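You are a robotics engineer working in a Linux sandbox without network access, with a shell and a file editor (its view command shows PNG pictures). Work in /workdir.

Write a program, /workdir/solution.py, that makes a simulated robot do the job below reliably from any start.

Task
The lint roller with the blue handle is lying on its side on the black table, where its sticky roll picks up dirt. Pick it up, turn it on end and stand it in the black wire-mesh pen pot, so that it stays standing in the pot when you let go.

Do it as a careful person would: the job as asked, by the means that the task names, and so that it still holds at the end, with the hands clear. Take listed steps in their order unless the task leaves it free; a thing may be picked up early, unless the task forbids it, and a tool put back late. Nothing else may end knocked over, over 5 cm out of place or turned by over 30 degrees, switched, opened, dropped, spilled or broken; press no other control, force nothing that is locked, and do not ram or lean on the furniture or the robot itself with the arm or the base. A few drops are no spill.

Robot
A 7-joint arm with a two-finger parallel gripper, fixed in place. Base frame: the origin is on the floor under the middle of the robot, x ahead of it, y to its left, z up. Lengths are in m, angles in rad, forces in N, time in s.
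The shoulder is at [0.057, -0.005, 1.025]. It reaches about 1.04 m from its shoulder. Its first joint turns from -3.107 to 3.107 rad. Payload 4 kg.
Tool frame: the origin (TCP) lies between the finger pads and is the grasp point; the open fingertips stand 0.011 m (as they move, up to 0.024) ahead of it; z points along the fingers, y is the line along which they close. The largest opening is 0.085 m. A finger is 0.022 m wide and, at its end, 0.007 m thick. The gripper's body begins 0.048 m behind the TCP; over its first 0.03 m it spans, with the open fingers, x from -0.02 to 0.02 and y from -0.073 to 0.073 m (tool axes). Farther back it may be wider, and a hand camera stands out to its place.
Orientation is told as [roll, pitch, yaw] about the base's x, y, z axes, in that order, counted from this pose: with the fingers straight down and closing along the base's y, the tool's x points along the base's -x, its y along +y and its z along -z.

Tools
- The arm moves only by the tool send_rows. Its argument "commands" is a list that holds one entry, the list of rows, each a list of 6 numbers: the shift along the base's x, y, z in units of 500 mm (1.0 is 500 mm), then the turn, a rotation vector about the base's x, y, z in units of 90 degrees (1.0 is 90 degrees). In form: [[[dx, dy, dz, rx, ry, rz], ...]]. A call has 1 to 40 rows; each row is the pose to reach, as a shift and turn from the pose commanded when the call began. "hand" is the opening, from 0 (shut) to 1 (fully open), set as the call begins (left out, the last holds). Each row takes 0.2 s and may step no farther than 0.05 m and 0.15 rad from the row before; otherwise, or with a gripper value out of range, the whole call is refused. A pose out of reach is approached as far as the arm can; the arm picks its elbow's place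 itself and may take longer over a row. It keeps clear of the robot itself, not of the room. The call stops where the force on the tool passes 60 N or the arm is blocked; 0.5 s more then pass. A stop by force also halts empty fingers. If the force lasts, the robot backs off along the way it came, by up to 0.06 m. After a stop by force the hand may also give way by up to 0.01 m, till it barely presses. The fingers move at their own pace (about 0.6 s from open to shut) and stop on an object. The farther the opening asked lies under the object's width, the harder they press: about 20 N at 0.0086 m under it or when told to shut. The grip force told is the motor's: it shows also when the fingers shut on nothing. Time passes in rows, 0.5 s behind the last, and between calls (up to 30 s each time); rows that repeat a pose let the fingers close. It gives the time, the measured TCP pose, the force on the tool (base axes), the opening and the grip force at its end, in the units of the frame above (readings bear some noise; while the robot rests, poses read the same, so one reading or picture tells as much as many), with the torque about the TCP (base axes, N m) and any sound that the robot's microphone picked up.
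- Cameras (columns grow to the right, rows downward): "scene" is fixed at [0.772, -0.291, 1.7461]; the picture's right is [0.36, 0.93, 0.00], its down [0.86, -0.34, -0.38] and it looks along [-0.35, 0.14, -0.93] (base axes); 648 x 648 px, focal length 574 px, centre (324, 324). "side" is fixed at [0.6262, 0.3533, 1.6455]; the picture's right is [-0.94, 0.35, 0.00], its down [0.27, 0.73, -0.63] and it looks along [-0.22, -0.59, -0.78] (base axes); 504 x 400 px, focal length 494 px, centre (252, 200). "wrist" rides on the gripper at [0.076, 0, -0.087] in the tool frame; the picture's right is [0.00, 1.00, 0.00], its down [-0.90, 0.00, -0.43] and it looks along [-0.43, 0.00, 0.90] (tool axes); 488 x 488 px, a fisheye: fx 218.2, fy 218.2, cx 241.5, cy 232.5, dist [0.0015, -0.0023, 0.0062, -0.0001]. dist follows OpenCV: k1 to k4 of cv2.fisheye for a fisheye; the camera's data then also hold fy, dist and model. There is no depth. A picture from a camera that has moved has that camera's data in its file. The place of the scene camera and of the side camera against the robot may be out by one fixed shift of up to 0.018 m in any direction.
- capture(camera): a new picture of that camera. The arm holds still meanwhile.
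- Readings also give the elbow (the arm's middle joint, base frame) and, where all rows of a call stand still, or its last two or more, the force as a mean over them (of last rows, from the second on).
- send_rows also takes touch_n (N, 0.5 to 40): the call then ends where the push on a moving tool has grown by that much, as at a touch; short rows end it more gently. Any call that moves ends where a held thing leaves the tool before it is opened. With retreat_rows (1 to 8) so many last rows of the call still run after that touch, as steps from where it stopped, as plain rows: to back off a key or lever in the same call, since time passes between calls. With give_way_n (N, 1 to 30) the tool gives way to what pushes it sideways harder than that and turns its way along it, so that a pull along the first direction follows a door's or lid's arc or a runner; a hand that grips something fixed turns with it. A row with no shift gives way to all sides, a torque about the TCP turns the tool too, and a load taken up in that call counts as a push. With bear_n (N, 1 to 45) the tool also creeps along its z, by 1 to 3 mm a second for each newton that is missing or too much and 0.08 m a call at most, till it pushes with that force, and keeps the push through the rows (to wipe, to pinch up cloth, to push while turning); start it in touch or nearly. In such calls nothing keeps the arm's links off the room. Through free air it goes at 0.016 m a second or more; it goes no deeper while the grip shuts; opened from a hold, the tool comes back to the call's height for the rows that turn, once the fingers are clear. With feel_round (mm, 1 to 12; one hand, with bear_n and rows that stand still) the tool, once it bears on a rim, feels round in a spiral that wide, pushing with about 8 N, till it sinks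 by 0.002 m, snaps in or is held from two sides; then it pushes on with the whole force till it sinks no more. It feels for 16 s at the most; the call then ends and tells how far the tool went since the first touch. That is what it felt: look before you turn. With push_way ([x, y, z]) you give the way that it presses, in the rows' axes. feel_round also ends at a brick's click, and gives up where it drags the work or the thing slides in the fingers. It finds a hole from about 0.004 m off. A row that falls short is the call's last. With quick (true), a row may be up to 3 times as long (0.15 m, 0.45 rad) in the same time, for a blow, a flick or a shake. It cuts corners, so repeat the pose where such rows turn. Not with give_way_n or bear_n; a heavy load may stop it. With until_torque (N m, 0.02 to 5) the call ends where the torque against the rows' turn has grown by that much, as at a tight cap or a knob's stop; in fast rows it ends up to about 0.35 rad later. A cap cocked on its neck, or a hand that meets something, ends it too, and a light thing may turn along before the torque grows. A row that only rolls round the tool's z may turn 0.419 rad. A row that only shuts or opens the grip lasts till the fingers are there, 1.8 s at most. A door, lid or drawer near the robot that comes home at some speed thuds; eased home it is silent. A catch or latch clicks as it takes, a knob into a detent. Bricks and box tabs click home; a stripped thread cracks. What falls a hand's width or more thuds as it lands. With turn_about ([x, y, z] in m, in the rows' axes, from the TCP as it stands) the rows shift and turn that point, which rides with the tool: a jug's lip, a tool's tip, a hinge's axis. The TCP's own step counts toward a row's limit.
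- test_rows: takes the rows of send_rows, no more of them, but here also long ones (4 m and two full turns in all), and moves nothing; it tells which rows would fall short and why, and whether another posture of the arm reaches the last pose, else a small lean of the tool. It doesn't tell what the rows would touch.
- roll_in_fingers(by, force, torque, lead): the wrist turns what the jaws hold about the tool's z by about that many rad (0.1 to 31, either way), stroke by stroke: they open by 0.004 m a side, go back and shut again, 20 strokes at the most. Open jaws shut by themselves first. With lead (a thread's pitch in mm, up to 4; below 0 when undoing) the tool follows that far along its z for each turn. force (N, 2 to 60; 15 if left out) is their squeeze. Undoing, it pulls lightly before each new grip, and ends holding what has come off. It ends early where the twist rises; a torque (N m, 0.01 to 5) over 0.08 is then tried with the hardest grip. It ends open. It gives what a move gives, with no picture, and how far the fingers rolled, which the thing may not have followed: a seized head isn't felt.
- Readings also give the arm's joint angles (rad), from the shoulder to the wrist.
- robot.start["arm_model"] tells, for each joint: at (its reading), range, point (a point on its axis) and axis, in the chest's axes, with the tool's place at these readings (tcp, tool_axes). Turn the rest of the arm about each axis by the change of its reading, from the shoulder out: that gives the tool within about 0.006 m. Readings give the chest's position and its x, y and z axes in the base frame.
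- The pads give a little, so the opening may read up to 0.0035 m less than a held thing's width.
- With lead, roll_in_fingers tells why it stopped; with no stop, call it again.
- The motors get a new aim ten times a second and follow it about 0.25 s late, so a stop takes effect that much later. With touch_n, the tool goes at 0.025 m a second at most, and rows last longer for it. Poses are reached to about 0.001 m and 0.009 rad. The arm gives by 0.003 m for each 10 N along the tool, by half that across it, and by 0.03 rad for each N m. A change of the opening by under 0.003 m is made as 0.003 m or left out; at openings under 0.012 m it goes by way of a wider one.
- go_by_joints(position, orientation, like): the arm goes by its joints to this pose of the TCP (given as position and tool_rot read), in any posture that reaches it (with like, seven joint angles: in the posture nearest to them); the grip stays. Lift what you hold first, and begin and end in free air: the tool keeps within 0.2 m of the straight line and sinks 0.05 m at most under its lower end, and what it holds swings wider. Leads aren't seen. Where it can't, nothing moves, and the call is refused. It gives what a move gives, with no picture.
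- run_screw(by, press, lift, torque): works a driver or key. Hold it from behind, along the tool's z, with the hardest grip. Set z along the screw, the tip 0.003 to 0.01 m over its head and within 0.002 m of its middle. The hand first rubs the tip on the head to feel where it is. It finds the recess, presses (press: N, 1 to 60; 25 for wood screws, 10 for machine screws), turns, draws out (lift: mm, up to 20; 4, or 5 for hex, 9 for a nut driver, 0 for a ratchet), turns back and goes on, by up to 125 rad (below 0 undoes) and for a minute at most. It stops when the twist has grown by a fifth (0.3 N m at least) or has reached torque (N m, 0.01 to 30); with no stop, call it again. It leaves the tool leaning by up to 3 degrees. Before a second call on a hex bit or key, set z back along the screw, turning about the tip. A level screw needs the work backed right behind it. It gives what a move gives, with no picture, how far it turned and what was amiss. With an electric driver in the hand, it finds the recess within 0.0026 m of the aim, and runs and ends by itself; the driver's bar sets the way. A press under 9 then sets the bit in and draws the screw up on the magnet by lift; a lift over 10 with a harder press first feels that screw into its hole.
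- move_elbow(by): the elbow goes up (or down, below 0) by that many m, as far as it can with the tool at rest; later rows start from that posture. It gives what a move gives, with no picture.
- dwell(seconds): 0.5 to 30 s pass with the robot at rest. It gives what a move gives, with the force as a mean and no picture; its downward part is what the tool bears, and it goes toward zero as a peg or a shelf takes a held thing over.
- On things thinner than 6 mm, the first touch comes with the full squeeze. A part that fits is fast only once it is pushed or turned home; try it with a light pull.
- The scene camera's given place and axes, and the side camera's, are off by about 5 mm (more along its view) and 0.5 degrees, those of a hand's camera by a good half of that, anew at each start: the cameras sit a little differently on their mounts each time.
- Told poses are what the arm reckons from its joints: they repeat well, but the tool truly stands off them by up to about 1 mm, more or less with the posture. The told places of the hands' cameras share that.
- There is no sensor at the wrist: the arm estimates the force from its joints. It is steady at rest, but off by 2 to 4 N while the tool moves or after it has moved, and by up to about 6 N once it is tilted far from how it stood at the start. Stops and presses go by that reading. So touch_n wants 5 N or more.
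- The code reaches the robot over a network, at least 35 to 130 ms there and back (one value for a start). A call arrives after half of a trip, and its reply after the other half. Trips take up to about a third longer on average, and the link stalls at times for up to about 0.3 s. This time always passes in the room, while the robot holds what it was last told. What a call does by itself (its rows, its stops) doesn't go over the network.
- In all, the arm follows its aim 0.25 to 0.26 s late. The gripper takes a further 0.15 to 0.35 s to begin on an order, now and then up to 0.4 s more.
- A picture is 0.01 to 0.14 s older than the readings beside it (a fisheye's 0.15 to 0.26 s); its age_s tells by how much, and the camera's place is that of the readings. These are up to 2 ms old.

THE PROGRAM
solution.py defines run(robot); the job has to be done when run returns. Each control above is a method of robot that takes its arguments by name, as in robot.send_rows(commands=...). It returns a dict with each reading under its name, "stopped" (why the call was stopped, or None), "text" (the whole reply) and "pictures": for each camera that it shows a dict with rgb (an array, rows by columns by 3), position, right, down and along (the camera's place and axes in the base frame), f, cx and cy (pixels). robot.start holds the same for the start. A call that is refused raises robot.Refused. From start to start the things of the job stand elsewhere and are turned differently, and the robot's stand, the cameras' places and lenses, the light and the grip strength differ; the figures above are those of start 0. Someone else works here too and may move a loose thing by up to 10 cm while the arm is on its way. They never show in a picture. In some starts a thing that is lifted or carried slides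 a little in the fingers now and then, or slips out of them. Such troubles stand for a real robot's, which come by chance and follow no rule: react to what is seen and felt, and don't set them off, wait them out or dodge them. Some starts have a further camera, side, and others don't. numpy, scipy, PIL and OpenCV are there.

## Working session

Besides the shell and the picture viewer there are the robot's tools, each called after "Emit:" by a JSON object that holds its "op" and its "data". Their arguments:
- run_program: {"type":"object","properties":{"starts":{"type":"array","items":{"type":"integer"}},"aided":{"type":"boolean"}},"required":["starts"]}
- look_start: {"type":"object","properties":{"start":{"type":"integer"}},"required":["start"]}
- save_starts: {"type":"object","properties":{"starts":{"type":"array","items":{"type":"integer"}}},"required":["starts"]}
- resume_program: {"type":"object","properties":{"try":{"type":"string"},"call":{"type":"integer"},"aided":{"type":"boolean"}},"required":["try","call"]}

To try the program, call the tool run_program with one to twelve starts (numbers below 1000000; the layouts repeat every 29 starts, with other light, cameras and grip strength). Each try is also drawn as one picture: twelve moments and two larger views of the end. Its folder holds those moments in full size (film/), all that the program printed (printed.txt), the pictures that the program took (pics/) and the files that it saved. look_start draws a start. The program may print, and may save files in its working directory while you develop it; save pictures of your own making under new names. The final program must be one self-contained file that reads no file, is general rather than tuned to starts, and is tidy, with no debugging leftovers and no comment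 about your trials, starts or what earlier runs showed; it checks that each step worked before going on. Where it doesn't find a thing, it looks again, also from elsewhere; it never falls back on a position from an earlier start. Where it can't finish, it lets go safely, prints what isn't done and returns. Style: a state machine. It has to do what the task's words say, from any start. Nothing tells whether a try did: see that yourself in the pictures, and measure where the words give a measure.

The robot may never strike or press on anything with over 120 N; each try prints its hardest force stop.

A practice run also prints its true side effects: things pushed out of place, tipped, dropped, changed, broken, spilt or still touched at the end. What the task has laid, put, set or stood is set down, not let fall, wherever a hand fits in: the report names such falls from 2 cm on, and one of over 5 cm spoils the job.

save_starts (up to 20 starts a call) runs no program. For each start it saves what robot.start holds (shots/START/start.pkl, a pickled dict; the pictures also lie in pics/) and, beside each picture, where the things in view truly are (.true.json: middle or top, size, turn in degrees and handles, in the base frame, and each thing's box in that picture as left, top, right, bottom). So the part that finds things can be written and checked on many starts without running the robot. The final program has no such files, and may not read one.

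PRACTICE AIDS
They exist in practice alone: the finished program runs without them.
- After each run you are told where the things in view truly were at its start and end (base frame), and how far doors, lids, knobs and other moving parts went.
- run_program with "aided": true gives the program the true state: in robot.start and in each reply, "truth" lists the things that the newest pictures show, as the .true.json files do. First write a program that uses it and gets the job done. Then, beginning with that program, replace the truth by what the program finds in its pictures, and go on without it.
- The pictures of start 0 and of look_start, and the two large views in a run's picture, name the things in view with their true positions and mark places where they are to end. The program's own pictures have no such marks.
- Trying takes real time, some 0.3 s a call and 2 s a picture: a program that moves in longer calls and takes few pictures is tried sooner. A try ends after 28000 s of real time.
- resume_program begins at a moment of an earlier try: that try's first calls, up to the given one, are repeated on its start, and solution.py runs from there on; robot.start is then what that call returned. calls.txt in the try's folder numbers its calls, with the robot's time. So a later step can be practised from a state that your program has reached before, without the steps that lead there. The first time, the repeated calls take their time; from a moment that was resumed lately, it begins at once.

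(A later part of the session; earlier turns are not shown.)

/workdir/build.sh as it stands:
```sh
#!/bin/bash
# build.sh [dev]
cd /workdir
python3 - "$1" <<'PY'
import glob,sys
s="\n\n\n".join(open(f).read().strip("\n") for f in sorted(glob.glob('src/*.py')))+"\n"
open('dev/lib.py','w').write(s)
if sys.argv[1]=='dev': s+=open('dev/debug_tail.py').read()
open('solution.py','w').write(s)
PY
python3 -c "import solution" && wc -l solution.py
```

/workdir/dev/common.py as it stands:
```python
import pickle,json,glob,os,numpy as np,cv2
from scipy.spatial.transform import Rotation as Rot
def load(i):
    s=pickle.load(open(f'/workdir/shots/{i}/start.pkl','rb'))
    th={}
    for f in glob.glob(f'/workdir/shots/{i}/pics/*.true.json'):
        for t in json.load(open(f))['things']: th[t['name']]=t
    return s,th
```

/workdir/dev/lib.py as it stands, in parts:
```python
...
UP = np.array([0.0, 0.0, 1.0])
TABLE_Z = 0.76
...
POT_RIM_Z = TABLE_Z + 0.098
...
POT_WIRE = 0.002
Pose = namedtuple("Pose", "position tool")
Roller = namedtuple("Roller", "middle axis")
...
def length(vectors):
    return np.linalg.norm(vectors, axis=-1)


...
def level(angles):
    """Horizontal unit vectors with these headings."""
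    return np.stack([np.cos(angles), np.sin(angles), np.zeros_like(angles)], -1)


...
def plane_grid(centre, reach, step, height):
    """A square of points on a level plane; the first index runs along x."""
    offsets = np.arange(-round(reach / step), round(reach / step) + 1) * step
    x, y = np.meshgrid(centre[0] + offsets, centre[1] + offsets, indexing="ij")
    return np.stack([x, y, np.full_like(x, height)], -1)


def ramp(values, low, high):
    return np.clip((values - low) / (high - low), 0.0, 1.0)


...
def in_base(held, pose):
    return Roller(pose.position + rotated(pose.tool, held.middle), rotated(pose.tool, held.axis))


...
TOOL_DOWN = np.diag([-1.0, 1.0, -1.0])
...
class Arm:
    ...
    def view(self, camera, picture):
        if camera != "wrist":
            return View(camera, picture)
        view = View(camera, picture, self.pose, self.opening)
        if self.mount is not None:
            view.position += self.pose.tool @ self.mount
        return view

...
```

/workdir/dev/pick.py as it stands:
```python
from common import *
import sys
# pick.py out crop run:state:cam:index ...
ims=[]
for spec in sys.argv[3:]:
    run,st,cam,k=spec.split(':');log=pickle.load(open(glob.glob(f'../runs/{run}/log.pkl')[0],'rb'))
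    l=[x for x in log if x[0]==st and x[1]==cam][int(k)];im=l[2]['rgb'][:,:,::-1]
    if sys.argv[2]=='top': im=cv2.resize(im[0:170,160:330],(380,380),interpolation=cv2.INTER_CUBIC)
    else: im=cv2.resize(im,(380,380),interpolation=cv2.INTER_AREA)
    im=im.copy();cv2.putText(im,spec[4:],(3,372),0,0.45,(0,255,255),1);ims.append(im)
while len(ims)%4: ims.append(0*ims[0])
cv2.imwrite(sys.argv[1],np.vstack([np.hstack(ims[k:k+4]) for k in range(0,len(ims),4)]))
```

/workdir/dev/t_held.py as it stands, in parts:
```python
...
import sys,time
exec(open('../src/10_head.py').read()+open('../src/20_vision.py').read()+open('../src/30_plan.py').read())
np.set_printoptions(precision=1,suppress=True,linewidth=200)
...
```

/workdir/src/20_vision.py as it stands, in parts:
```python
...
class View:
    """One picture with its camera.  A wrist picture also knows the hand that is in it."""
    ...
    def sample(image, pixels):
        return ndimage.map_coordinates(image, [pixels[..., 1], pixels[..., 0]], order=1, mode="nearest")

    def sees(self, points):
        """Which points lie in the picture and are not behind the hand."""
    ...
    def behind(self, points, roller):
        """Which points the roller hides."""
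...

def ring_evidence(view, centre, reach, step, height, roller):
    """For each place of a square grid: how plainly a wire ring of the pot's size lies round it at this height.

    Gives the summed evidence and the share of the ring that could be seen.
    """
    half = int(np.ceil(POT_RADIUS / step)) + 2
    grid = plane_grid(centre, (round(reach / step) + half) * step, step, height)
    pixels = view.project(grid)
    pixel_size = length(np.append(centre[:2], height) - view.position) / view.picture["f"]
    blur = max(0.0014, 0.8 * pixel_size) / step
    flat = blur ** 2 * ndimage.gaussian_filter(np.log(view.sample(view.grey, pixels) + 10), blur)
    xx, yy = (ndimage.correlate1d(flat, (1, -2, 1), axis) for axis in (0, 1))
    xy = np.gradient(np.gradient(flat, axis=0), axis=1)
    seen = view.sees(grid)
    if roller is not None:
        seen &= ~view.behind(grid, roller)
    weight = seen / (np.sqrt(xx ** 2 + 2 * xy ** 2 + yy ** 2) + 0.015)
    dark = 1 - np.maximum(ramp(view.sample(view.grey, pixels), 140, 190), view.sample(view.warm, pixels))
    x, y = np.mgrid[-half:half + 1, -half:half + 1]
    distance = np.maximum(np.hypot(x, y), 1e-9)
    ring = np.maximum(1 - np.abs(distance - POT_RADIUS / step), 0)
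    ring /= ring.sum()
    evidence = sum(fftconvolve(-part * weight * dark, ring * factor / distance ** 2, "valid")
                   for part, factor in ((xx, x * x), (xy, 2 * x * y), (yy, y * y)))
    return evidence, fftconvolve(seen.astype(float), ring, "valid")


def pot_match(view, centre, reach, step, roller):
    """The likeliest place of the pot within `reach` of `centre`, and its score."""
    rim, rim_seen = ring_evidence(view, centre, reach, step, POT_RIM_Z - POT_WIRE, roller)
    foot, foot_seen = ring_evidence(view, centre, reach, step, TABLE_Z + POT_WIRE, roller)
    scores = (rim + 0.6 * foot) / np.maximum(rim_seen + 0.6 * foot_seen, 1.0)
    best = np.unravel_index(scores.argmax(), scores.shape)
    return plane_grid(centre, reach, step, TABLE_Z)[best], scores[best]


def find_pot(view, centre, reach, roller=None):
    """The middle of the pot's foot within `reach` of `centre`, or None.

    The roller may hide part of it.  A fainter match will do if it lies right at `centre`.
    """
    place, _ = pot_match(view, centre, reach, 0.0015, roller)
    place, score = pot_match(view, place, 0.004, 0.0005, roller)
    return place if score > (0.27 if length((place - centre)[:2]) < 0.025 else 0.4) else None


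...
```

Emit:
{"op": "run_program", "data": {"starts": [143,201,202,203,204,205,206,207,208,209,210,211]}}

```text
start 143: the program ran to its end; ended at 88 s after 52 calls; force stops 0; side effects: none; picture: runs/009_start143/film.png
truly, at the start (base frame, m): lint roller middle [0.741, -0.182, 0.786], turned -89.0 degrees; pen pot middle [0.639, -0.092, 0.809], turned -167.0 degrees
truly, at the end (base frame, m): lint roller middle [0.638, -0.091, 0.872], turned 5.0 degrees; pen pot middle [0.639, -0.092, 0.809], turned -167.0 degrees; sticky roll middle [0.638, -0.091, 0.818], turned to -2.9 degrees (shut 0.0, open 360.0)
truly, parts that move: sticky roll turns from 0 (shut) to 360 (open) degrees: 0 at the start, -3 to 0.1 on the way, -2.9 at the end
Done: the lint roller stands in the pen pot.
surv appr insp insp take rela appr insp take lift carr alig alig lowe seat rele veri t 87.6

start 201: the program ran to its end; ended at 86 s after 49 calls; force stops 0; side effects: none; picture: runs/009_start201/film.png
truly, at the start (base frame, m): lint roller middle [0.74, -0.182, 0.786], turned -89.0 degrees; pen pot middle [0.639, -0.092, 0.809], turned -167.0 degrees
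truly, at the end (base frame, m): lint roller middle [0.638, -0.091, 0.872], turned -13.0 degrees; pen pot middle [0.639, -0.092, 0.809], turned -167.0 degrees; sticky roll middle [0.638, -0.091, 0.818], turned to 4.0 degrees (shut 0.0, open 360.0)
truly, parts that move: sticky roll turns from 0 (shut) to 360 (open) degrees: 0 at the start, 0 to 4.4 on the way, 4 at the end
Done: the lint roller stands in the pen pot.
surv appr insp insp take rela appr insp take lift carr alig lowe seat rele veri t 86.1

start 202: the program ran to its end; ended at 98 s after 58 calls; force stops 0; side effects: none; picture: runs/009_start202/film.png
truly, at the start (base frame, m): lint roller middle [0.796, -0.184, 0.786], turned 136.0 degrees; pen pot middle [0.55, -0.031, 0.809], turned 133.0 degrees
truly, at the end (base frame, m): lint roller middle [0.551, -0.028, 0.872], turned -97.0 degrees; pen pot middle [0.55, -0.031, 0.809], turned 133.0 degrees; sticky roll middle [0.551, -0.028, 0.818], turned to 33.8 degrees (shut 0.0, open 360.0)
truly, parts that move: sticky roll turns from 0 (shut) to 360 (open) degrees: 0 at the start, 0 to 39.6 on the way, 33.8 at the end
Done: the lint roller stands in the pen pot.
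surv appr insp insp take rela reco surv appr insp take lift carr alig alig lowe seat rele veri t 97.6

start 203: the program ran to its end; ended at 94 s after 49 calls; force stops 0; side effects: none; picture: runs/009_start203/film.png
truly, at the start (base frame, m): lint roller middle [0.753, -0.159, 0.786], turned 52.0 degrees; pen pot middle [0.446, -0.014, 0.809], turned -127.0 degrees
truly, at the end (base frame, m): lint roller middle [0.445, -0.013, 0.872], turned 63.0 degrees; pen pot middle [0.446, -0.014, 0.809], turned -127.0 degrees; sticky roll middle [0.445, -0.013, 0.818], turned to 2.9 degrees (shut 0.0, open 360.0); wave transfer middle [0.765, 0.145, 0.76], its own corners [[0.72, 0.199, 0.76], [0.711, 0.099, 0.76], [0.81, 0.091, 0.76], [0.819, 0.19, 0.76]], 100% lying open
truly, parts that move: sticky roll turns from 0 (shut) to 360 (open) degrees: 0 at the start, -0.1 to 5.4 on the way, 2.9 at the end
Done: the lint roller stands in the pen pot.
surv appr insp insp take lift carr reco surv appr insp take lift carr alig lowe seat rele veri t 94.3

start 204: the program ran to its end; ended at 59 s after 41 calls; force stops 0; side effects: none; picture: runs/009_start204/film.png
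truly, at the start (base frame, m): lint roller middle [-0.042, -0.753, 0.786], turned -167.0 degrees; pen pot middle [0.201, -0.471, 0.809], turned -50.0 degrees
truly, at the end (base frame, m): lint roller middle [0.202, -0.472, 0.872], turned 85.0 degrees; pen pot middle [0.201, -0.471, 0.809], turned -50.0 degrees; sticky roll middle [0.202, -0.472, 0.818], turned to 0.6 degrees (shut 0.0, open 360.0); wave transfer middle [0.195, -0.615, 0.76], its own corners [[0.249, -0.57, 0.76], [0.149, -0.561, 0.76], [0.141, -0.661, 0.76], [0.24, -0.669, 0.76]], 100% lying open; flower transfer middle [0.32, -0.62, 0.76], its own corners [[0.364, -0.565, 0.76], [0.265, -0.576, 0.76], [0.275, -0.675, 0.76], [0.375, -0.665, 0.76]], 100% lying open; blank fabric patch middle [0.265, -0.735, 0.761], its own corners [[0.307, -0.692, 0.761], [0.217, -0.698, 0.761], [0.223, -0.778, 0.761], [0.312, -0.772, 0.761]], 100% lying open
truly, parts that move: sticky roll turns from 0 (shut) to 360 (open) degrees: 0.1 at the start, 0.1 to 0.6 on the way, 0.6 at the end
Done: the lint roller stands in the pen pot.
surv appr insp insp appr insp take lift carr alig alig lowe seat rele veri t 58.9

start 205: the program ran to its end; ended at 174 s after 108 calls; force stops 0; side effects: none; picture: runs/009_start205/film.png
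truly, at the start (base frame, m): lint roller middle [0.796, -0.168, 0.786], turned 126.0 degrees; pen pot middle [0.614, 0.098, 0.809], turned -71.0 degrees; sticky roll middle [0.764, -0.124, 0.786], turned to 0.0 degrees (shut 0.0, open 360.0)
truly, at the end (base frame, m): lint roller middle [0.613, 0.098, 0.872], turned 60.0 degrees; pen pot middle [0.614, 0.098, 0.809], turned -71.0 degrees; sticky roll middle [0.613, 0.098, 0.818], turned to -7.7 degrees (shut 0.0, open 360.0); wave transfer middle [0.765, 0.145, 0.76], its own corners [[0.72, 0.199, 0.76], [0.711, 0.099, 0.76], [0.81, 0.091, 0.76], [0.819, 0.19, 0.76]], 100% lying open; flower transfer middle [0.77, 0.27, 0.76], its own corners [[0.715, 0.314, 0.76], [0.726, 0.215, 0.76], [0.825, 0.225, 0.76], [0.815, 0.325, 0.76]], 100% lying open
truly, parts that move: sticky roll turns from 0 (shut) to 360 (open) degrees: 0 at the start, -7.7 to 0.7 on the way, -7.7 at the end
Done: the lint roller stands in the pen pot.
surv appr insp insp take rela appr insp take lift reco surv appr insp take lift reco surv appr insp take lift carr reco surv appr insp take lift carr alig alig lowe seat rele veri t 173.5

start 206: the program ran to its end; ended at 168 s after 95 calls; force stops 0; side effects: none; picture: runs/009_start206/film.png
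truly, at the start (base frame, m): lint roller middle [0.718, 0.111, 0.786], turned 116.0 degrees; pen pot middle [0.299, 0.227, 0.809], turned -106.0 degrees; wave transfer middle [0.565, 0.345, 0.76], its own corners [[0.52, 0.399, 0.76], [0.511, 0.299, 0.76], [0.611, 0.291, 0.76], [0.619, 0.39, 0.76]], 100% lying open; flower transfer middle [0.57, 0.47, 0.76], its own corners [[0.515, 0.514, 0.76], [0.526, 0.415, 0.76], [0.625, 0.425, 0.76], [0.615, 0.525, 0.76]], 100% lying open; blank fabric patch middle [0.685, 0.415, 0.761], its own corners [[0.642, 0.457, 0.761], [0.648, 0.367, 0.761], [0.728, 0.373, 0.761], [0.722, 0.463, 0.761]], 100% lying open; sticky roll middle [0.694, 0.159, 0.786], turned to 0.0 degrees (shut 0.0, open 360.0)
truly, at the end (base frame, m): lint roller middle [0.717, 0.11, 0.786], turned 116.0 degrees; pen pot middle [0.299, 0.227, 0.809], turned -106.0 degrees; sticky roll middle [0.694, 0.159, 0.786], turned to -4.7 degrees (shut 0.0, open 360.0); craft mat middle [1.003, 0.138, 0.761], turned -90.0 degrees; wave transfer middle [0.565, 0.345, 0.76], its own corners [[0.52, 0.399, 0.76], [0.511, 0.299, 0.76], [0.611, 0.291, 0.76], [0.619, 0.39, 0.76]], 100% lying open; blank fabric patch middle [0.685, 0.415, 0.761], its own corners [[0.642, 0.457, 0.761], [0.648, 0.367, 0.761], [0.728, 0.373, 0.761], [0.722, 0.463, 0.761]], 100% lying open
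truly, parts that move: sticky roll turns from 0 (shut) to 360 (open) degrees: 0 at the start, -13 to 0 on the way, -4.7 at the end
Not done: the lint roller is not seen standing in the pen pot (no success in turning the roller on end beside the pot).
surv appr insp insp appr insp take lift carr alig carr alig carr alig carr alig carr alig carr alig carr alig carr alig carr alig carr alig carr alig carr alig carr alig carr alig carr alig carr alig give t 168.3

start 207: the program ran to its end; ended at 66 s after 36 calls; force stops 0; side effects: none; picture: runs/009_start207/film.png
truly, at the start (base frame, m): lint roller middle [0.82, 0.087, 0.786], turned 104.0 degrees; pen pot middle [0.639, -0.111, 0.809], turned 13.0 degrees
truly, at the end (base frame, m): lint roller middle [0.639, -0.111, 0.872], turned 111.0 degrees; pen pot middle [0.639, -0.111, 0.809], turned 13.0 degrees; sticky roll middle [0.639, -0.111, 0.818], turned to 1.4 degrees (shut 0.0, open 360.0); wave transfer middle [0.772, 0.145, 0.76], its own corners [[0.735, 0.205, 0.76], [0.711, 0.108, 0.76], [0.808, 0.084, 0.76], [0.832, 0.181, 0.76]], 100% lying open
truly, parts that move: sticky roll turns from 0 (shut) to 360 (open) degrees: 0 at the start, -2.5 to 1.7 on the way, 1.4 at the end
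Done: the lint roller stands in the pen pot.
surv appr insp insp take lift carr alig alig lowe seat rele veri t 65.7

start 208: the program ran to its end; ended at 102 s after 56 calls; force stops 0; side effects: none; picture: runs/009_start208/film.png
truly, at the start (base frame, m): lint roller middle [0.894, 0.125, 0.786], turned -137.0 degrees; pen pot middle [0.641, -0.075, 0.809], turned -109.0 degrees
truly, at the end (base frame, m): lint roller middle [0.64, -0.074, 0.872], turned 41.0 degrees; pen pot middle [0.641, -0.075, 0.809], turned -109.0 degrees; sticky roll middle [0.64, -0.074, 0.818], turned to -1.0 degrees (shut 0.0, open 360.0)
truly, parts that move: sticky roll turns from 0 (shut) to 360 (open) degrees: 0 at the start, -1.4 to 0.7 on the way, -1 at the end
Done: the lint roller stands in the pen pot.
surv appr insp insp appr insp take rela appr insp take lift carr alig alig lowe seat rele veri t 102.3

start 209: the program ran to its end; ended at 66 s after 32 calls; force stops 0; side effects: none; picture: runs/009_start209/film.png
truly, at the start (base frame, m): lint roller middle [0.765, 0.021, 0.786], turned 74.0 degrees; pen pot middle [0.592, -0.138, 0.809], turned 115.0 degrees
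truly, at the end (base frame, m): lint roller middle [0.591, -0.137, 0.872], turned -77.0 degrees; pen pot middle [0.592, -0.138, 0.809], turned 115.0 degrees; sticky roll middle [0.591, -0.137, 0.818], turned to -1.6 degrees (shut 0.0, open 360.0); wave transfer middle [0.715, 0.145, 0.76], its own corners [[0.67, 0.199, 0.76], [0.661, 0.099, 0.76], [0.76, 0.091, 0.76], [0.769, 0.19, 0.76]], 100% lying open; flower transfer middle [0.72, 0.27, 0.76], its own corners [[0.665, 0.314, 0.76], [0.676, 0.215, 0.76], [0.775, 0.225, 0.76], [0.765, 0.325, 0.76]], 100% lying open
truly, parts that move: sticky roll turns from 0 (shut) to 360 (open) degrees: 0 at the start, -1.7 to 0 on the way, -1.6 at the end
Done: the lint roller stands in the pen pot.
surv appr insp insp take lift carr alig lowe seat rele veri t 65.5

start 210: the program ran to its end; ended at 91 s after 51 calls; force stops 0; side effects: none; picture: runs/009_start210/film.png
truly, at the start (base frame, m): lint roller middle [0.865, -0.084, 0.786], turned 91.0 degrees; pen pot middle [0.475, -0.084, 0.809], turned -131.0 degrees
truly, at the end (base frame, m): lint roller middle [0.474, -0.086, 0.872], turned 72.0 degrees; pen pot middle [0.475, -0.084, 0.809], turned -131.0 degrees; sticky roll middle [0.474, -0.086, 0.818], turned to -2.5 degrees (shut 0.0, open 360.0); wave transfer middle [0.765, 0.145, 0.76], its own corners [[0.72, 0.199, 0.76], [0.711, 0.1, 0.76], [0.81, 0.091, 0.76], [0.819, 0.19, 0.76]], 100% lying open
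truly, parts that move: sticky roll turns from 0 (shut) to 360 (open) degrees: 0 at the start, -2.5 to 1.7 on the way, -2.5 at the end
Done: the lint roller stands in the pen pot.
surv appr insp insp take rela appr insp take lift carr alig alig lowe seat rele veri t 91.2

start 211: the program ran to its end; ended at 86 s after 53 calls; force stops 0; side effects: none; picture: runs/009_start211/film.png
truly, at the start (base frame, m): lint roller middle [0.865, -0.066, 0.786], turned -103.0 degrees; pen pot middle [0.65, -0.174, 0.809], turned -115.0 degrees
truly, at the end (base frame, m): lint roller middle [0.651, -0.173, 0.872], turned 43.0 degrees; pen pot middle [0.65, -0.174, 0.809], turned -115.0 degrees; sticky roll middle [0.651, -0.173, 0.818], turned to 3.5 degrees (shut 0.0, open 360.0)
truly, parts that move: sticky roll turns from 0 (shut) to 360 (open) degrees: 0 at the start, -0.4 to 3.5 on the way, 3.5 at the end
Done: the lint roller stands in the pen pot.
surv appr insp insp appr insp take rela appr insp take lift carr alig alig lowe seat rele veri t 85.6
```

```bash
cd /workdir; echo == 206; sed -n '/^LIFT/,$p' runs/009_start206/trace.txt | cut -c1-150 | head -42; echo == 205; grep -vE 'find_pot|find_lying' runs/009_start205/trace.txt | sed -n '/^RELAY/,$p' | sed -E 's/ q \[[^]]*\]//' | cut -c1-200 | head -90
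```

```text
== 206
LIFT 
   #20 send_rows 9 {} t 34.9 p [0.73  0.071 0.915] F [0.9, -0.9, -0.2] w 0.0221 42.6 q [-0.23  1.05 -0.08  0.81 -0.67  1.41  2.51]  
      find_held_roller station -39.9 lean 34.6 side 0.5 off -12.3
      find_pot wrist None score 0.04 at [0.421 0.151]
      find_pot scene ok score 0.84 at [0.308 0.218]
CARRY 
   #24 send_rows 28 {} t 42.2 p [0.536 0.163 0.98 ] F [0.2, -1.0, -0.4] w 0.0221 41.5 q [ 0.    0.69  0.18  1.42 -0.84  1.52  0.99]  
   #25 send_rows 28 {} t 48.4 p [0.304 0.216 1.031] F [2.3, -0.6, 0.8] w 0.0221 42.1 q [ 0.29  0.35  0.4   2.   -0.85  1.59 -0.57]  
ALIGN 
      find_held_roller station -39.7 lean 35.1 side 0.4 off -11.8
      find_pot wrist None score 0.15 at [0.204 0.132]
      find_pot scene ok score 0.67 at [0.308 0.218]
CARRY 
   #29 send_rows 7 {} t 53.2 p [0.266 0.131 1.031] F [2.6, 1.5, -0.9] w 0.0221 41.5 q [ 0.18  0.36  0.46  1.98 -0.6   1.74 -0.35]  
ALIGN 
      find_held_roller station -40.2 lean 35.1 side 0.3 off -12.1
      find_pot wrist None score 0.22 at [0.383 0.198]
      find_pot scene ok score 0.83 at [0.308 0.218]
CARRY 
   #33 send_rows 10 {} t 58.6 p [0.398 0.225 1.031] F [2.0, -0.5, 0.4] w 0.0221 41.4 q [ 0.28  0.53  0.41  1.69 -0.9   1.7  -0.66]  
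ALIGN 
      find_held_roller station -40.3 lean 35.1 side 0.2 off -12.0
      find_pot wrist None score 0.21 at [0.306 0.217]
      find_pot scene ok score 0.85 at [0.308 0.217]
CARRY 
   #37 send_rows 7 {} t 63.4 p [0.304 0.216 1.032] F [2.5, 0.2, 1.1] w 0.0221 41.7 q [ 0.3   0.35  0.4   1.99 -0.84  1.6  -0.58]  
ALIGN 
      find_held_roller station -40.7 lean 35.0 side 0.1 off -12.3
      find_pot wrist None score 0.18 at [0.205 0.131]
      find_pot scene ok score 0.70 at [0.308 0.218]
CARRY 
   #41 send_rows 10 {} t 68.8 p [0.299 0.055 1.032] F [1.1, -0.4, 0.2] w 0.0221 41.6 q [ 0.01  0.46  0.48  1.82 -0.5   1.86 -0.23]  
ALIGN 
      find_held_roller station -40.7 lean 34.8 side 0.1 off -13.1
      find_pot wrist None score 0.19 at [0.32  0.136]
      find_pot scene ok score 0.83 at [0.308 0.218]
CARRY 
   #45 send_rows 10 {} t 74.2 p [0.447 0.14  1.032] F [0.1, -1.4, 0.3] w 0.0221 42.0 q [ 0.12  0.58  0.51  1.62 -0.92  1.79 -0.62]  
ALIGN 
      find_held_roller station -40.0 lean 35.7 side 0.1 off -10.2
      find_pot wrist None score 0.21 at [0.307 0.212]
      find_pot scene ok score 0.84 at [0.308 0.218]
== 205
RELAY 
   #17 send_rows 21 {} t 34.5 p [ 0.571 -0.228  0.807] F [0.9, -0.7, -0.8] w 0.0228 24.2  
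   #18 send_rows 8 {'touch_n': 6} t 36.6 p [ 0.571 -0.228  0.792] F [1.4, -0.5, 1.2] w 0.0228 24.1  
   #19 send_rows 5 {'hand': 0.49411764705882355} t 38.6 p [ 0.571 -0.228  0.791] F [1.8, 0.4, -0.5] w 0.0416 0.2  
   #20 send_rows 7 {} t 40.6 p [ 0.576 -0.216  0.839] F [0.7, 0.0, -1.6] w 0.0416 0.1  
   #21 send_rows 10 {} t 43.1 p [ 0.586 -0.192  1.026] F [0.6, 1.0, -0.9] w 0.0416 0.0  
APPROACH 
   #23 go_by_joints  {} t 55.0 p [ 0.541 -0.286  0.962] F [0.1, 0.5, -0.7] w 0.0416 0.0  
INSPECT 
TAKE lean 35 bank 0 face 1 pot 1
   #26 send_rows 5 {'hand': 0.49411764705882355} t 56.9 p [ 0.541 -0.286  0.961] F [0.2, 0.5, -0.7] w 0.0416 0.1  
   #27 send_rows 8 {} t 59.1 p [ 0.552 -0.261  0.826] F [1.1, 0.7, 0.0] w 0.0416 0.0  
   #30 send_rows 12 {'touch_n': 8} t 62.5 p [ 0.563 -0.236  0.789] F [-0.8, 2.0, 0.6] w 0.0416 0.2  
   #31 send_rows 5 {'hand': 0.0} t 64.7 p [ 0.563 -0.237  0.789] F [-0.7, 1.9, 0.6] w 0.0221 24.6  
      find_held_roller station -32.2 lean 35.1 side 0.3 off -1.7
LIFT 
   #33 send_rows 9 {} t 67.3 p [ 0.564 -0.237  0.912] F [-0.4, 1.3, -1.9] w 0.0 19.6 stopped in row 9: the held thing left the tool; the commanded pose is now the measured one {'stopped in row 9': 'th
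RECOVER 
   #34 send_rows 5 {'hand': 0.49411764705882355} t 69.2 p [ 0.564 -0.237  0.912] F [-0.9, 0.6, -1.6] w 0.0423 0.0  
   #35 send_rows 6 {} t 71.0 p [ 0.554 -0.258  0.945] F [0.7, 1.1, -0.9] w 0.0423 0.1  
   #36 send_rows 7 {} t 73.0 p [ 0.554 -0.257  1.028] F [-0.2, -0.1, -0.6] w 0.0423 0.1  
   #37 dwell  {} t 75.1 p [ 0.554 -0.257  1.028] F [-0.2, -0.2, -0.6] w 0.0423 0.1  
SURVEY 
APPROACH 
   #41 go_by_joints  {} t 78.8 p [ 0.533 -0.302  0.961] F [0.6, 1.4, -0.2] w 0.0423 0.0  
INSPECT 
TAKE lean 35 bank 0 face 1 pot 1
   #44 send_rows 5 {'hand': 0.49411764705882355} t 80.7 p [ 0.533 -0.303  0.961] F [0.5, 1.5, -0.5] w 0.0423 0.0  
   #45 send_rows 8 {} t 82.9 p [ 0.547 -0.274  0.826] F [-0.6, 0.7, -0.4] w 0.0423 0.0  
   #48 send_rows 11 {'touch_n': 8} t 86.1 p [ 0.557 -0.25   0.79 ] F [0.0, 0.3, -1.4] w 0.0423 0.0  
   #49 send_rows 5 {'hand': 0.0} t 88.1 p [ 0.557 -0.25   0.79 ] F [0.3, 0.9, -1.0] w 0.0221 25.1  
      find_held_roller station -33.2 lean 34.9 side 0.4 off -3.3
LIFT 
   #51 send_rows 9 {} t 90.1 p [ 0.557 -0.25   0.868] F [-1.7, 0.2, -1.0] w 0.0 19.2 stopped in row 6: the held thing left the tool; the commanded pose is now the measured one {'stopped in row 6': 'th
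RECOVER 
   #52 send_rows 5 {'hand': 0.49411764705882355} t 92.3 p [ 0.557 -0.25   0.868] F [-0.1, -0.1, -1.0] w 0.0421 0.1  
   #53 send_rows 6 {} t 94.0 p [ 0.548 -0.272  0.901] F [-0.8, 1.4, -0.9] w 0.0421 0.1  
   #54 send_rows 10 {} t 96.6 p [ 0.547 -0.271  1.029] F [0.3, 0.6, -1.9] w 0.0421 0.0  
   #55 dwell  {} t 98.7 p [ 0.547 -0.271  1.028] F [0.3, 0.6, -1.9] w 0.0421 0.0  
SURVEY 
APPROACH 
   #59 go_by_joints  {} t 102.5 p [ 0.534 -0.297  0.962] F [-0.7, 1.0, -0.5] w 0.0421 0.1  
INSPECT 
TAKE lean 35 bank 0 face 1 pot 1
   #62 send_rows 5 {'hand': 0.49411764705882355} t 104.4 p [ 0.534 -0.297  0.961] F [-0.5, 0.1, -1.0] w 0.0421 0.0  
   #63 send_rows 8 {} t 106.6 p [ 0.549 -0.269  0.826] F [-0.2, 0.4, -0.4] w 0.0421 0.1  
   #66 send_rows 12 {'touch_n': 8} t 110.0 p [ 0.562 -0.246  0.79 ] F [-0.6, 1.5, -0.7] w 0.0421 0.0  
   #67 send_rows 5 {'hand': 0.0} t 112.0 p [ 0.562 -0.246  0.79 ] F [-0.6, 1.2, -0.7] w 0.0221 25.0  
      find_held_roller station -32.1 lean 35.0 side 0.4 off -3.0
LIFT 
   #69 send_rows 9 {} t 114.8 p [ 0.561 -0.246  0.915] F [-0.7, 1.1, -2.4] w 0.0232 25.1  
      find_held_roller station -36.4 lean 63.1 side 0.4 off -5.5
CARRY 
   #72 send_rows 19 {} t 118.3 p [ 0.583 -0.147  1.009] F [0.2, -0.2, -0.6] w 0.0 20.1 stopped in row 12: the held thing left the tool; the commanded pose is now the measured one {'heard': 'thud', 'st
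RECOVER 
   #73 send_rows 5 {'hand': 0.49411764705882355} t 120.4 p [ 0.582 -0.147  1.009] F [0.2, 0.6, 0.2] w 0.0423 0.1  
   #74 send_rows 6 {} t 122.2 p [ 0.578 -0.159  1.047] F [-0.4, 0.9, -1.0] w 0.0423 0.0  
   #75 dwell  {} t 124.3 p [ 0.579 -0.158  1.047] F [-0.4, 0.9, -1.0] w 0.0423 0.0  
SURVEY 
APPROACH 
   #79 go_by_joints  {} t 129.1 p [ 0.567 -0.355  0.969] F [-0.2, 1.9, -0.4] w 0.0423 0.0  
INSPECT 
TAKE lean 30 bank -20 face 1 pot 1
   #82 send_rows 5 {'hand': 0.49411764705882355} t 131.0 p [ 0.567 -0.355  0.968] F [0.0, 1.8, -0.6] w 0.0423 0.1  
   #83 send_rows 8 {} t 133.4 p [ 0.585 -0.328  0.833] F [-0.3, 0.2, 0.4] w 0.0423 0.0  
   #86 send_rows 11 {'touch_n': 8} t 136.6 p [ 0.598 -0.306  0.798] F [0.0, 1.8, -1.5] w 0.0423 0.1  
   #87 send_rows 5 {'hand': 0.0} t 138.6 p [ 0.599 -0.306  0.797] F [-0.2, 1.8, -1.1] w 0.0221 24.8  
      find_held_roller station -36.7 lean 29.9 side 0.5 off -11.0
LIFT 
   #89 send_rows 9 {} t 141.4 p [ 0.598 -0.306  0.915] F [0.3, 1.5, -2.1] w 0.0221 24.9  
      find_held_roller station -36.7 lean 30.0 side 0.8 off -11.2
CARRY 
   #92 send_rows 20 {} t 146.7 p [ 0.551 -0.137  1.013] F [1.4, 0.5, -2.4] w 0.0221 24.9  
   #93 send_rows 20 {} t 151.2 p [0.607 0.119 1.027] F [1.0, -2.1, -1.9] w 0.0221 25.4  
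ALIGN 
      find_held_roller station -37.1 lean 29.7 side 0.6 off -11.2
   #96 send_rows 3 {} t 153.1 p [0.601 0.106 1.029] F [2.7, -1.4, -2.1] w 0.0221 25.0  
ALIGN 
      find_held_roller station -37.1 lean 29.5 side 0.5 off -11.7
LOWER 
   #99 send_rows 24 {'touch_n': 5} t 159.1 p [0.601 0.106 0.92 ] F [0.9, -2.2, -1.4] w 0.0221 25.2  
      find_held_roller station -37.5 lean 29.7 side 0.5 off -11.9
SEAT 
   #101 send_rows 5 {'touch_n': 5} t 161.1 p [0.6   0.106 0.917] F [2.0, -1.9, -2.7] w 0.0221 25.4  
   #102 send_rows 17 {'touch_n': 5} t 164.1 p [0.601 0.106 0.91 ] F [1.2, -2.6, -1.1] w 0.0221 24.8 stopped in row 12: the force on the tool changed by as much as was asked; the commanded pose now lie
      find_held_roller station -37.0 lean 29.6 side 0.4 off -11.9
RELEASE 
   #104 send_rows 5 {'hand': 1.0} t 167.0 p [0.6   0.106 0.91 ] F [1.5, -1.3, -0.4] w 0.0851 0.1  
   #105 send_rows 12 {} t 169.9 p [0.518 0.155 0.964] F [2.9, -1.9, -0.5] w 0.0851 0.0  
   #106 send_rows 7 {} t 171.9 p [0.517 0.154 1.025] F [2.0, -2.3, -1.9] w 0.0851 0.1  
```

```bash
cd /workdir/dev; python3 pick.py ../v/c.png full 009_start206:ALIGN:wrist:0 009_start206:ALIGN:wrist:1 009_start206:ALIGN:wrist:2 009_start206:ALIGN:wrist:4 009_start206:ALIGN:wrist:5 009_start206:LIFT:wrist:0 009_start206:ALIGN:scene:0 009_start206:INSPECT:wrist:0
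```

```text
(no output)
```

View /workdir/v/c.png

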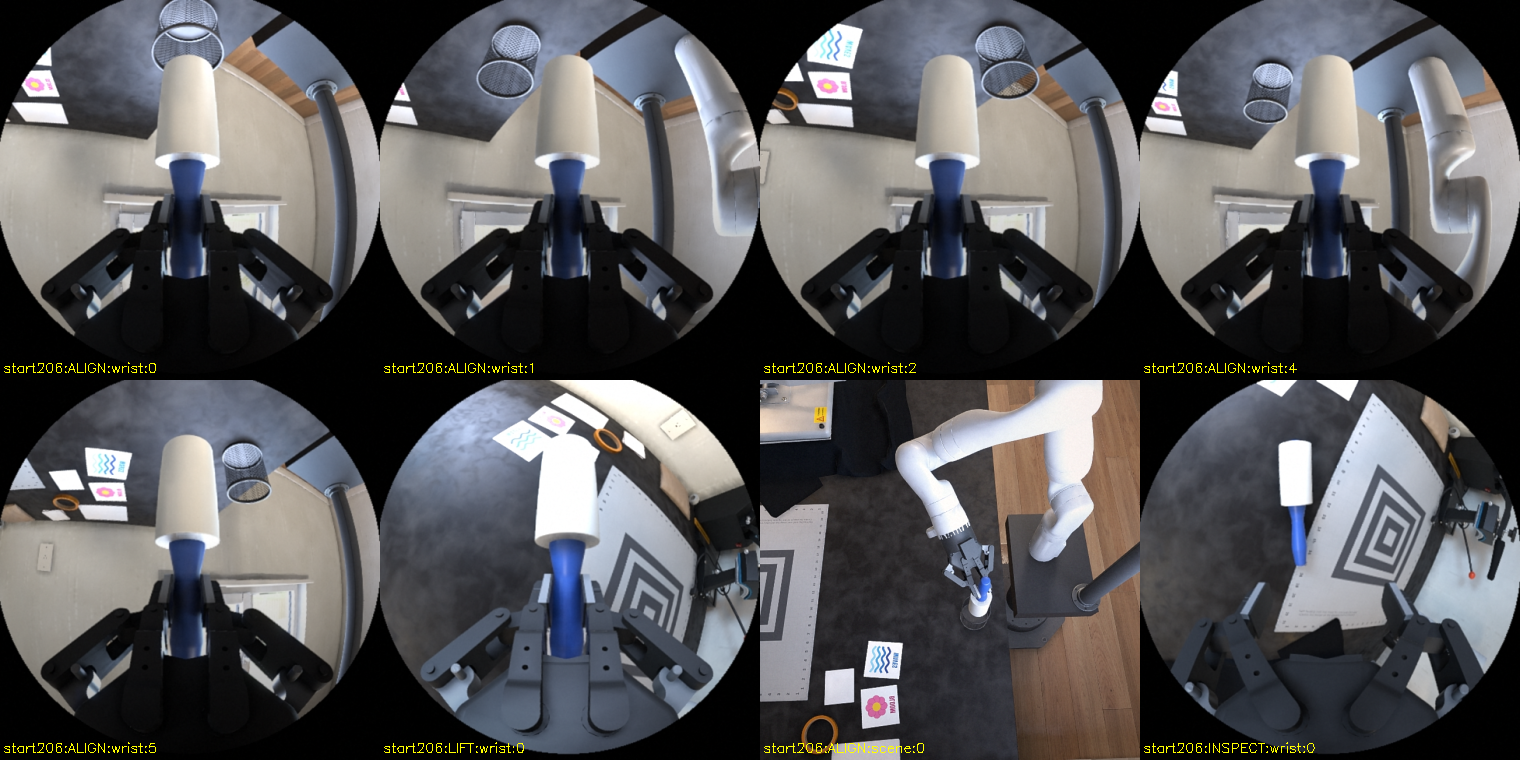

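```bash
cd /workdir/dev; cat > mk_pots.py <<'EOF'
from common import *
import sys,re
exec(open('lib.py').read())
D=[]
for run in sorted(glob.glob('../runs/0*')):
    if not os.path.exists(f'{run}/log.pkl'): continue
    log=pickle.load(open(f'{run}/log.pkl','rb'))
    if not log or len(log[0])<6: continue
    n=int(run.split('start')[1]);P=np.array(load(n%29)[1]['pen pot']['centre']);P[2]=TABLE_Z;cnt=Counter()
    for tag,cam,p,rd,truth,x in log:
        cnt[tag,cam]+=1
        if tag in('LOWER','SEAT') or cnt[tag,cam]>{'ALIGN':6 if cam=='wrist' else 1,'INSPECT':2 if cam=='wrist' else 0}.get(tag,1) or tag=='TAKE' or cam!='wrist' and tag!='ALIGN': continue
        hand=Pose(np.array(rd['position']),Rot.from_euler('xyz',rd['tool_rot']).as_matrix()@TOOL_DOWN)
        if tag=='VERIFY': r=(P+[0,0,.112],-UP)
        elif tag in('ALIGN','LIFT'): r=tuple(in_base(Roller(*x['held']),hand))
        else: r=x['roller']
        D.append((run[8:]+':%s:%s:%d'%(tag,cam,cnt[tag,cam]-1),cam,p,tuple(hand),rd['grip_width'],x['mount'],r,P))
for i in range(40):
    s,th=load(i);P=np.array(th['pen pot']['centre']);P[2]=TABLE_Z
    hand=Pose(np.array(s['position']),Rot.from_euler('xyz',s['tool_rot']).as_matrix()@TOOL_DOWN)
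    for cam,p in s['pictures'].items(): D.append(('s%d:START:%s:0'%(i,cam),cam,p,tuple(hand),s['grip_width'],None,None,P))
print(len(D));pickle.dump(D,open('pots.pkl','wb'))
EOF
python3 mk_pots.py; cat > t_pots.py <<'EOF'
from common import *
import sys
from multiprocessing import Pool
src=open('lib.py').read()
exec(src)
if os.path.exists('try.py'): exec(open('try.py').read())
np.set_printoptions(precision=2,suppress=True,linewidth=200)
D=pickle.load(open('pots.pkl','rb'))
def work(k):
    name,cam,p,hand,w,m,r,P=D[k];hand=Pose(*hand);r=r and Roller(*r)
    v=View(cam,p,hand if cam=='wrist' else None,w)
    if cam=='wrist' and m is not None: v.position+=hand.tool@m
    reach=0.6 if 'START' in name else 0.2
    sc=pot_scores(v,P,reach,0.0015,r);g=plane_grid(P,reach,0.0015,TABLE_Z);d=length(g-P)
    tol=0.012 if cam=='wrist' else 0.032
    i=np.unravel_index(np.where(d<tol,sc,-9).argmax(),d.shape)
    pl,s=pot_match(v,g[i],0.004,0.0005,r)
    j=np.unravel_index(np.where(d>tol+0.003,sc,-9).argmax(),d.shape)
    f=pot_match(v,g[j],0.002,0.0005,r)[1]
    ring=P+[0,0,.096]+0.04*level(np.linspace(0,6.2,30));vis=(v.sees(ring)&(True if r is None else ~v.behind(ring,r))).mean()
    return name,s,f,1000*length(pl-P),vis,1000*d[j]
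with Pool(2) as Pl: R=Pl.map(work,range(len(D)),8)
G={}
for r in R: G.setdefault(':'.join(r[0].split(':')[1:3]),[]).append(r)
for k,v in G.items():
    A=np.array([r[1:] for r in v]);ok=A[:,3]>0.4
    if ok.sum()>3: print('%-14s'%k,ok.sum(),'/',len(A),'true',np.percentile(A[ok,0],[0,5,20,50]),'false',np.percentile(A[:,1],[50,90,100]),'err',np.round(np.percentile(A[ok,2],[50,90,100]),1),'margin',np.percentile(A[ok,0]-A[ok,1],[0,5,20]))
if len(sys.argv)>1:
    for r in R:
        if r[4]>0.4 and r[1]<float(sys.argv[1]) or r[2]>float(sys.argv[2]): print(r[0],'true %.2f false %.2f err %.0f vis %.2f fd %.0f'%r[1:])
EOF
cd ..; python3 - <<'EOF'
p='src/20_vision.py'
s=open(p).read()
a=s.index("def pot_match"); b=s.index("def find_pot")
s=s[:a]+'''def pot_scores(view, centre, reach, step, roller):
    """For each place of a square grid: how plainly the rings of the pot's rim and foot show there."""
    rim, rim_seen = ring_evidence(view, centre, reach, step, POT_RIM_Z - POT_WIRE, roller)
    foot, foot_seen = ring_evidence(view, centre, reach, step, TABLE_Z + POT_WIRE, roller)
    return (rim + 0.6 * foot) / np.maximum(rim_seen + 0.6 * foot_seen, 1.0)


def pot_match(view, centre, reach, step, roller):
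    """The likeliest place of the pot within `reach` of `centre`, and its score."""
    scores = pot_scores(view, centre, reach, step, roller)
    best = np.unravel_index(scores.argmax(), scores.shape)
    return plane_grid(centre, reach, step, TABLE_Z)[best], scores[best]


'''+s[b:]
open(p,'w').write(s)
EOF
./build.sh dev; cd dev; export OMP_NUM_THREADS=1; time python3 t_pots.py 0.3 0.36
python3 - <<'EOF'
s=open('lib.py').read()
a=s.index("def ring_evidence"); b=s.index("def pot_scores")
f=s[a:b].replace("ramp(view.sample(view.grey, pixels), 140, 190)","0")
open('try.py','w').write(f)
EOF
echo no-bright-weight; python3 t_pots.py 0.3 0.36
```

```text
405
1339 solution.py
INSPECT:wrist  24 / 76 true [0.17 0.28 0.46 0.6 ] false [0.18 0.22 0.34] err [ 4.1  9.2 11.2] margin [-0.03  0.09  0.27]
LIFT:wrist     11 / 38 true [0.46 0.46 0.49 0.54] false [0.17 0.25 0.56] err [ 9.  12.5 13. ] margin [0.01 0.1  0.24]
ALIGN:wrist    65 / 108 true [0.04 0.19 0.46 0.52] false [0.19 0.23 0.28] err [ 2.1  5.2 13.7] margin [-0.13 -0.02  0.26]
VERIFY:wrist   34 / 34 true [0.33 0.42 0.5  0.6 ] false [0.17 0.21 0.24] err [2.2 4.1 6. ] margin [0.15 0.24 0.34]
RELAY:wrist    9 / 16 true [0.38 0.46 0.62 0.67] false [0.17 0.23 0.35] err [ 6.2  9.9 11.4] margin [0.21 0.29 0.44]
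SURVEY:wrist   4 / 5 true [0.51 0.51 0.52 0.56] false [0.19 0.2  0.21] err [5.8 6.8 7.2] margin [0.32 0.33 0.37]
ALIGN:scene    8 / 8 true [0.59 0.62 0.7  0.73] false [0.21 0.27 0.27] err [16.4 19.5 25.4] margin [0.4  0.4  0.43]
START:scene    40 / 40 true [0.58 0.68 0.74 0.84] false [0.25 0.32 0.36] err [10.  20.6 25.6] margin [0.32 0.42 0.5 ]
START:wrist    30 / 40 true [0.37 0.46 0.51 0.61] false [0.25 0.32 0.41] err [3.7 7.8 8.9] margin [0.18 0.2  0.26]
START:side     40 / 40 true [0.23 0.35 0.47 0.55] false [0.27 0.31 0.35] err [13.3 20.9 29. ] margin [-0.02  0.08  0.18]
006_start2:LIFT:wrist:0 true 0.58 false 0.56 err 13 vis 1.00 fd 15
007_start105:INSPECT:wrist:1 true 0.17 false 0.20 err 6 vis 0.47 fd 93
007_start111:INSPECT:wrist:1 true 0.29 false 0.18 err 3 vis 1.00 fd 87
008_start111:INSPECT:wrist:1 true 0.28 false 0.20 err 4 vis 1.00 fd 87
009_start206:ALIGN:wrist:0 true 0.04 false 0.15 err 12 vis 0.67 fd 135
009_start206:ALIGN:wrist:1 true 0.19 false 0.21 err 14 vis 1.00 fd 89
009_start206:ALIGN:wrist:2 true 0.21 false 0.24 err 13 vis 1.00 fd 108
009_start206:ALIGN:wrist:3 true 0.05 false 0.18 err 10 vis 0.67 fd 135
009_start206:ALIGN:wrist:4 true 0.19 false 0.18 err 13 vis 1.00 fd 94
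009_start206:ALIGN:wrist:5 true 0.21 false 0.21 err 13 vis 1.00 fd 90
s9:START:wrist:0 true 0.45 false 0.41 err 13 vis 0.33 fd 15
s14:START:side:0 true 0.23 false 0.24 err 2 vis 1.00 fd 304
s28:START:scene:0 true 0.87 false 0.36 err 22 vis 1.00 fd 396
no-bright-weight
INSPECT:wrist  24 / 76 true [0.28 0.31 0.5  0.61] false [0.2  0.29 0.42] err [ 4.1 10.  12.7] margin [-0.03  0.05  0.25]
LIFT:wrist     11 / 38 true [0.46 0.49 0.52 0.56] false [0.18 0.33 0.57] err [ 9.  12.5 13. ] margin [0.02 0.07 0.16]
ALIGN:wrist    65 / 108 true [0.33 0.43 0.48 0.54] false [0.23 0.29 0.34] err [1.8 4.3 5.2] margin [0.07 0.16 0.22]
VERIFY:wrist   34 / 34 true [0.34 0.43 0.58 0.61] false [0.23 0.29 0.33] err [2.2 4.1 6. ] margin [0.05 0.2  0.3 ]
RELAY:wrist    9 / 16 true [0.38 0.46 0.62 0.67] false [0.17 0.24 0.28] err [ 6.2  9.8 10.9] margin [0.12 0.24 0.42]
SURVEY:wrist   4 / 5 true [0.51 0.51 0.52 0.56] false [0.26 0.29 0.29] err [5.8 6.8 7.2] margin [0.23 0.24 0.25]
ALIGN:scene    8 / 8 true [0.59 0.62 0.7  0.73] false [0.24 0.29 0.29] err [16.4 19.5 25.4] margin [0.36 0.38 0.43]
START:scene    40 / 40 true [0.58 0.69 0.76 0.84] false [0.32 0.39 0.43] err [10.  20.6 25.6] margin [0.26 0.36 0.42]
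START:wrist    30 / 40 true [0.37 0.46 0.51 0.61] false [0.31 0.4  0.43] err [3.9 7.8 8.7] margin [0.07 0.11 0.18]
START:side     40 / 40 true [0.23 0.35 0.47 0.56] false [0.29 0.34 0.36] err [13.2 20.9 28.7] margin [-0.06  0.08  0.18]
006_start2:LIFT:wrist:0 true 0.58 false 0.57 err 13 vis 1.00 fd 15
007_start105:INSPECT:wrist:1 true 0.39 false 0.42 err 13 vis 0.47 fd 15
007_start105:LIFT:wrist:0 true 0.52 false 0.41 err 13 vis 0.70 fd 15
007_start111:INSPECT:wrist:1 true 0.29 false 0.22 err 3 vis 1.00 fd 161
008_start111:INSPECT:wrist:1 true 0.28 false 0.23 err 4 vis 1.00 fd 163
s3:START:wrist:0 true 0.61 false 0.43 err 2 vis 1.00 fd 211
s5:START:wrist:0 true 0.04 false 0.37 err 10 vis 0.00 fd 374
s6:START:scene:0 true 0.85 false 0.37 err 3 vis 1.00 fd 480
s6:START:wrist:0 true 0.06 false 0.41 err 4 vis 0.00 fd 279
s9:START:wrist:0 true 0.45 false 0.41 err 13 vis 0.33 fd 15
s11:START:scene:0 true 0.85 false 0.41 err 4 vis 1.00 fd 422
s13:START:wrist:0 true 0.50 false 0.41 err 5 vis 1.00 fd 82
s14:START:side:0 true 0.23 false 0.29 err 2 vis 1.00 fd 304
s15:START:scene:0 true 0.79 false 0.43 err 8 vis 1.00 fd 274
s15:START:wrist:0 true 0.76 false 0.37 err 2 vis 1.00 fd 266
s17:START:wrist:0 true 0.69 false 0.39 err 2 vis 1.00 fd 264
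s20:START:scene:0 true 0.85 false 0.37 err 6 vis 1.00 fd 545
s24:START:scene:0 true 0.85 false 0.39 err 9 vis 1.00 fd 306
s26:START:scene:0 true 0.88 false 0.39 err 14 vis 1.00 fd 450
s26:START:wrist:0 true 0.58 false 0.39 err 8 vis 0.57 fd 265
s28:START:scene:0 true 0.87 false 0.43 err 22 vis 1.00 fd 396
s34:START:wrist:0 true 0.53 false 0.37 err 2 vis 0.70 fd 251
s37:START:wrist:0 true 0.47 false 0.40 err 8 vis 0.50 fd 427
s39:START:wrist:0 true 0.56 false 0.38 err 8 vis 1.00 fd 430
real	0m55.704s
user	1m40.504s
sys	0m7.136s
```

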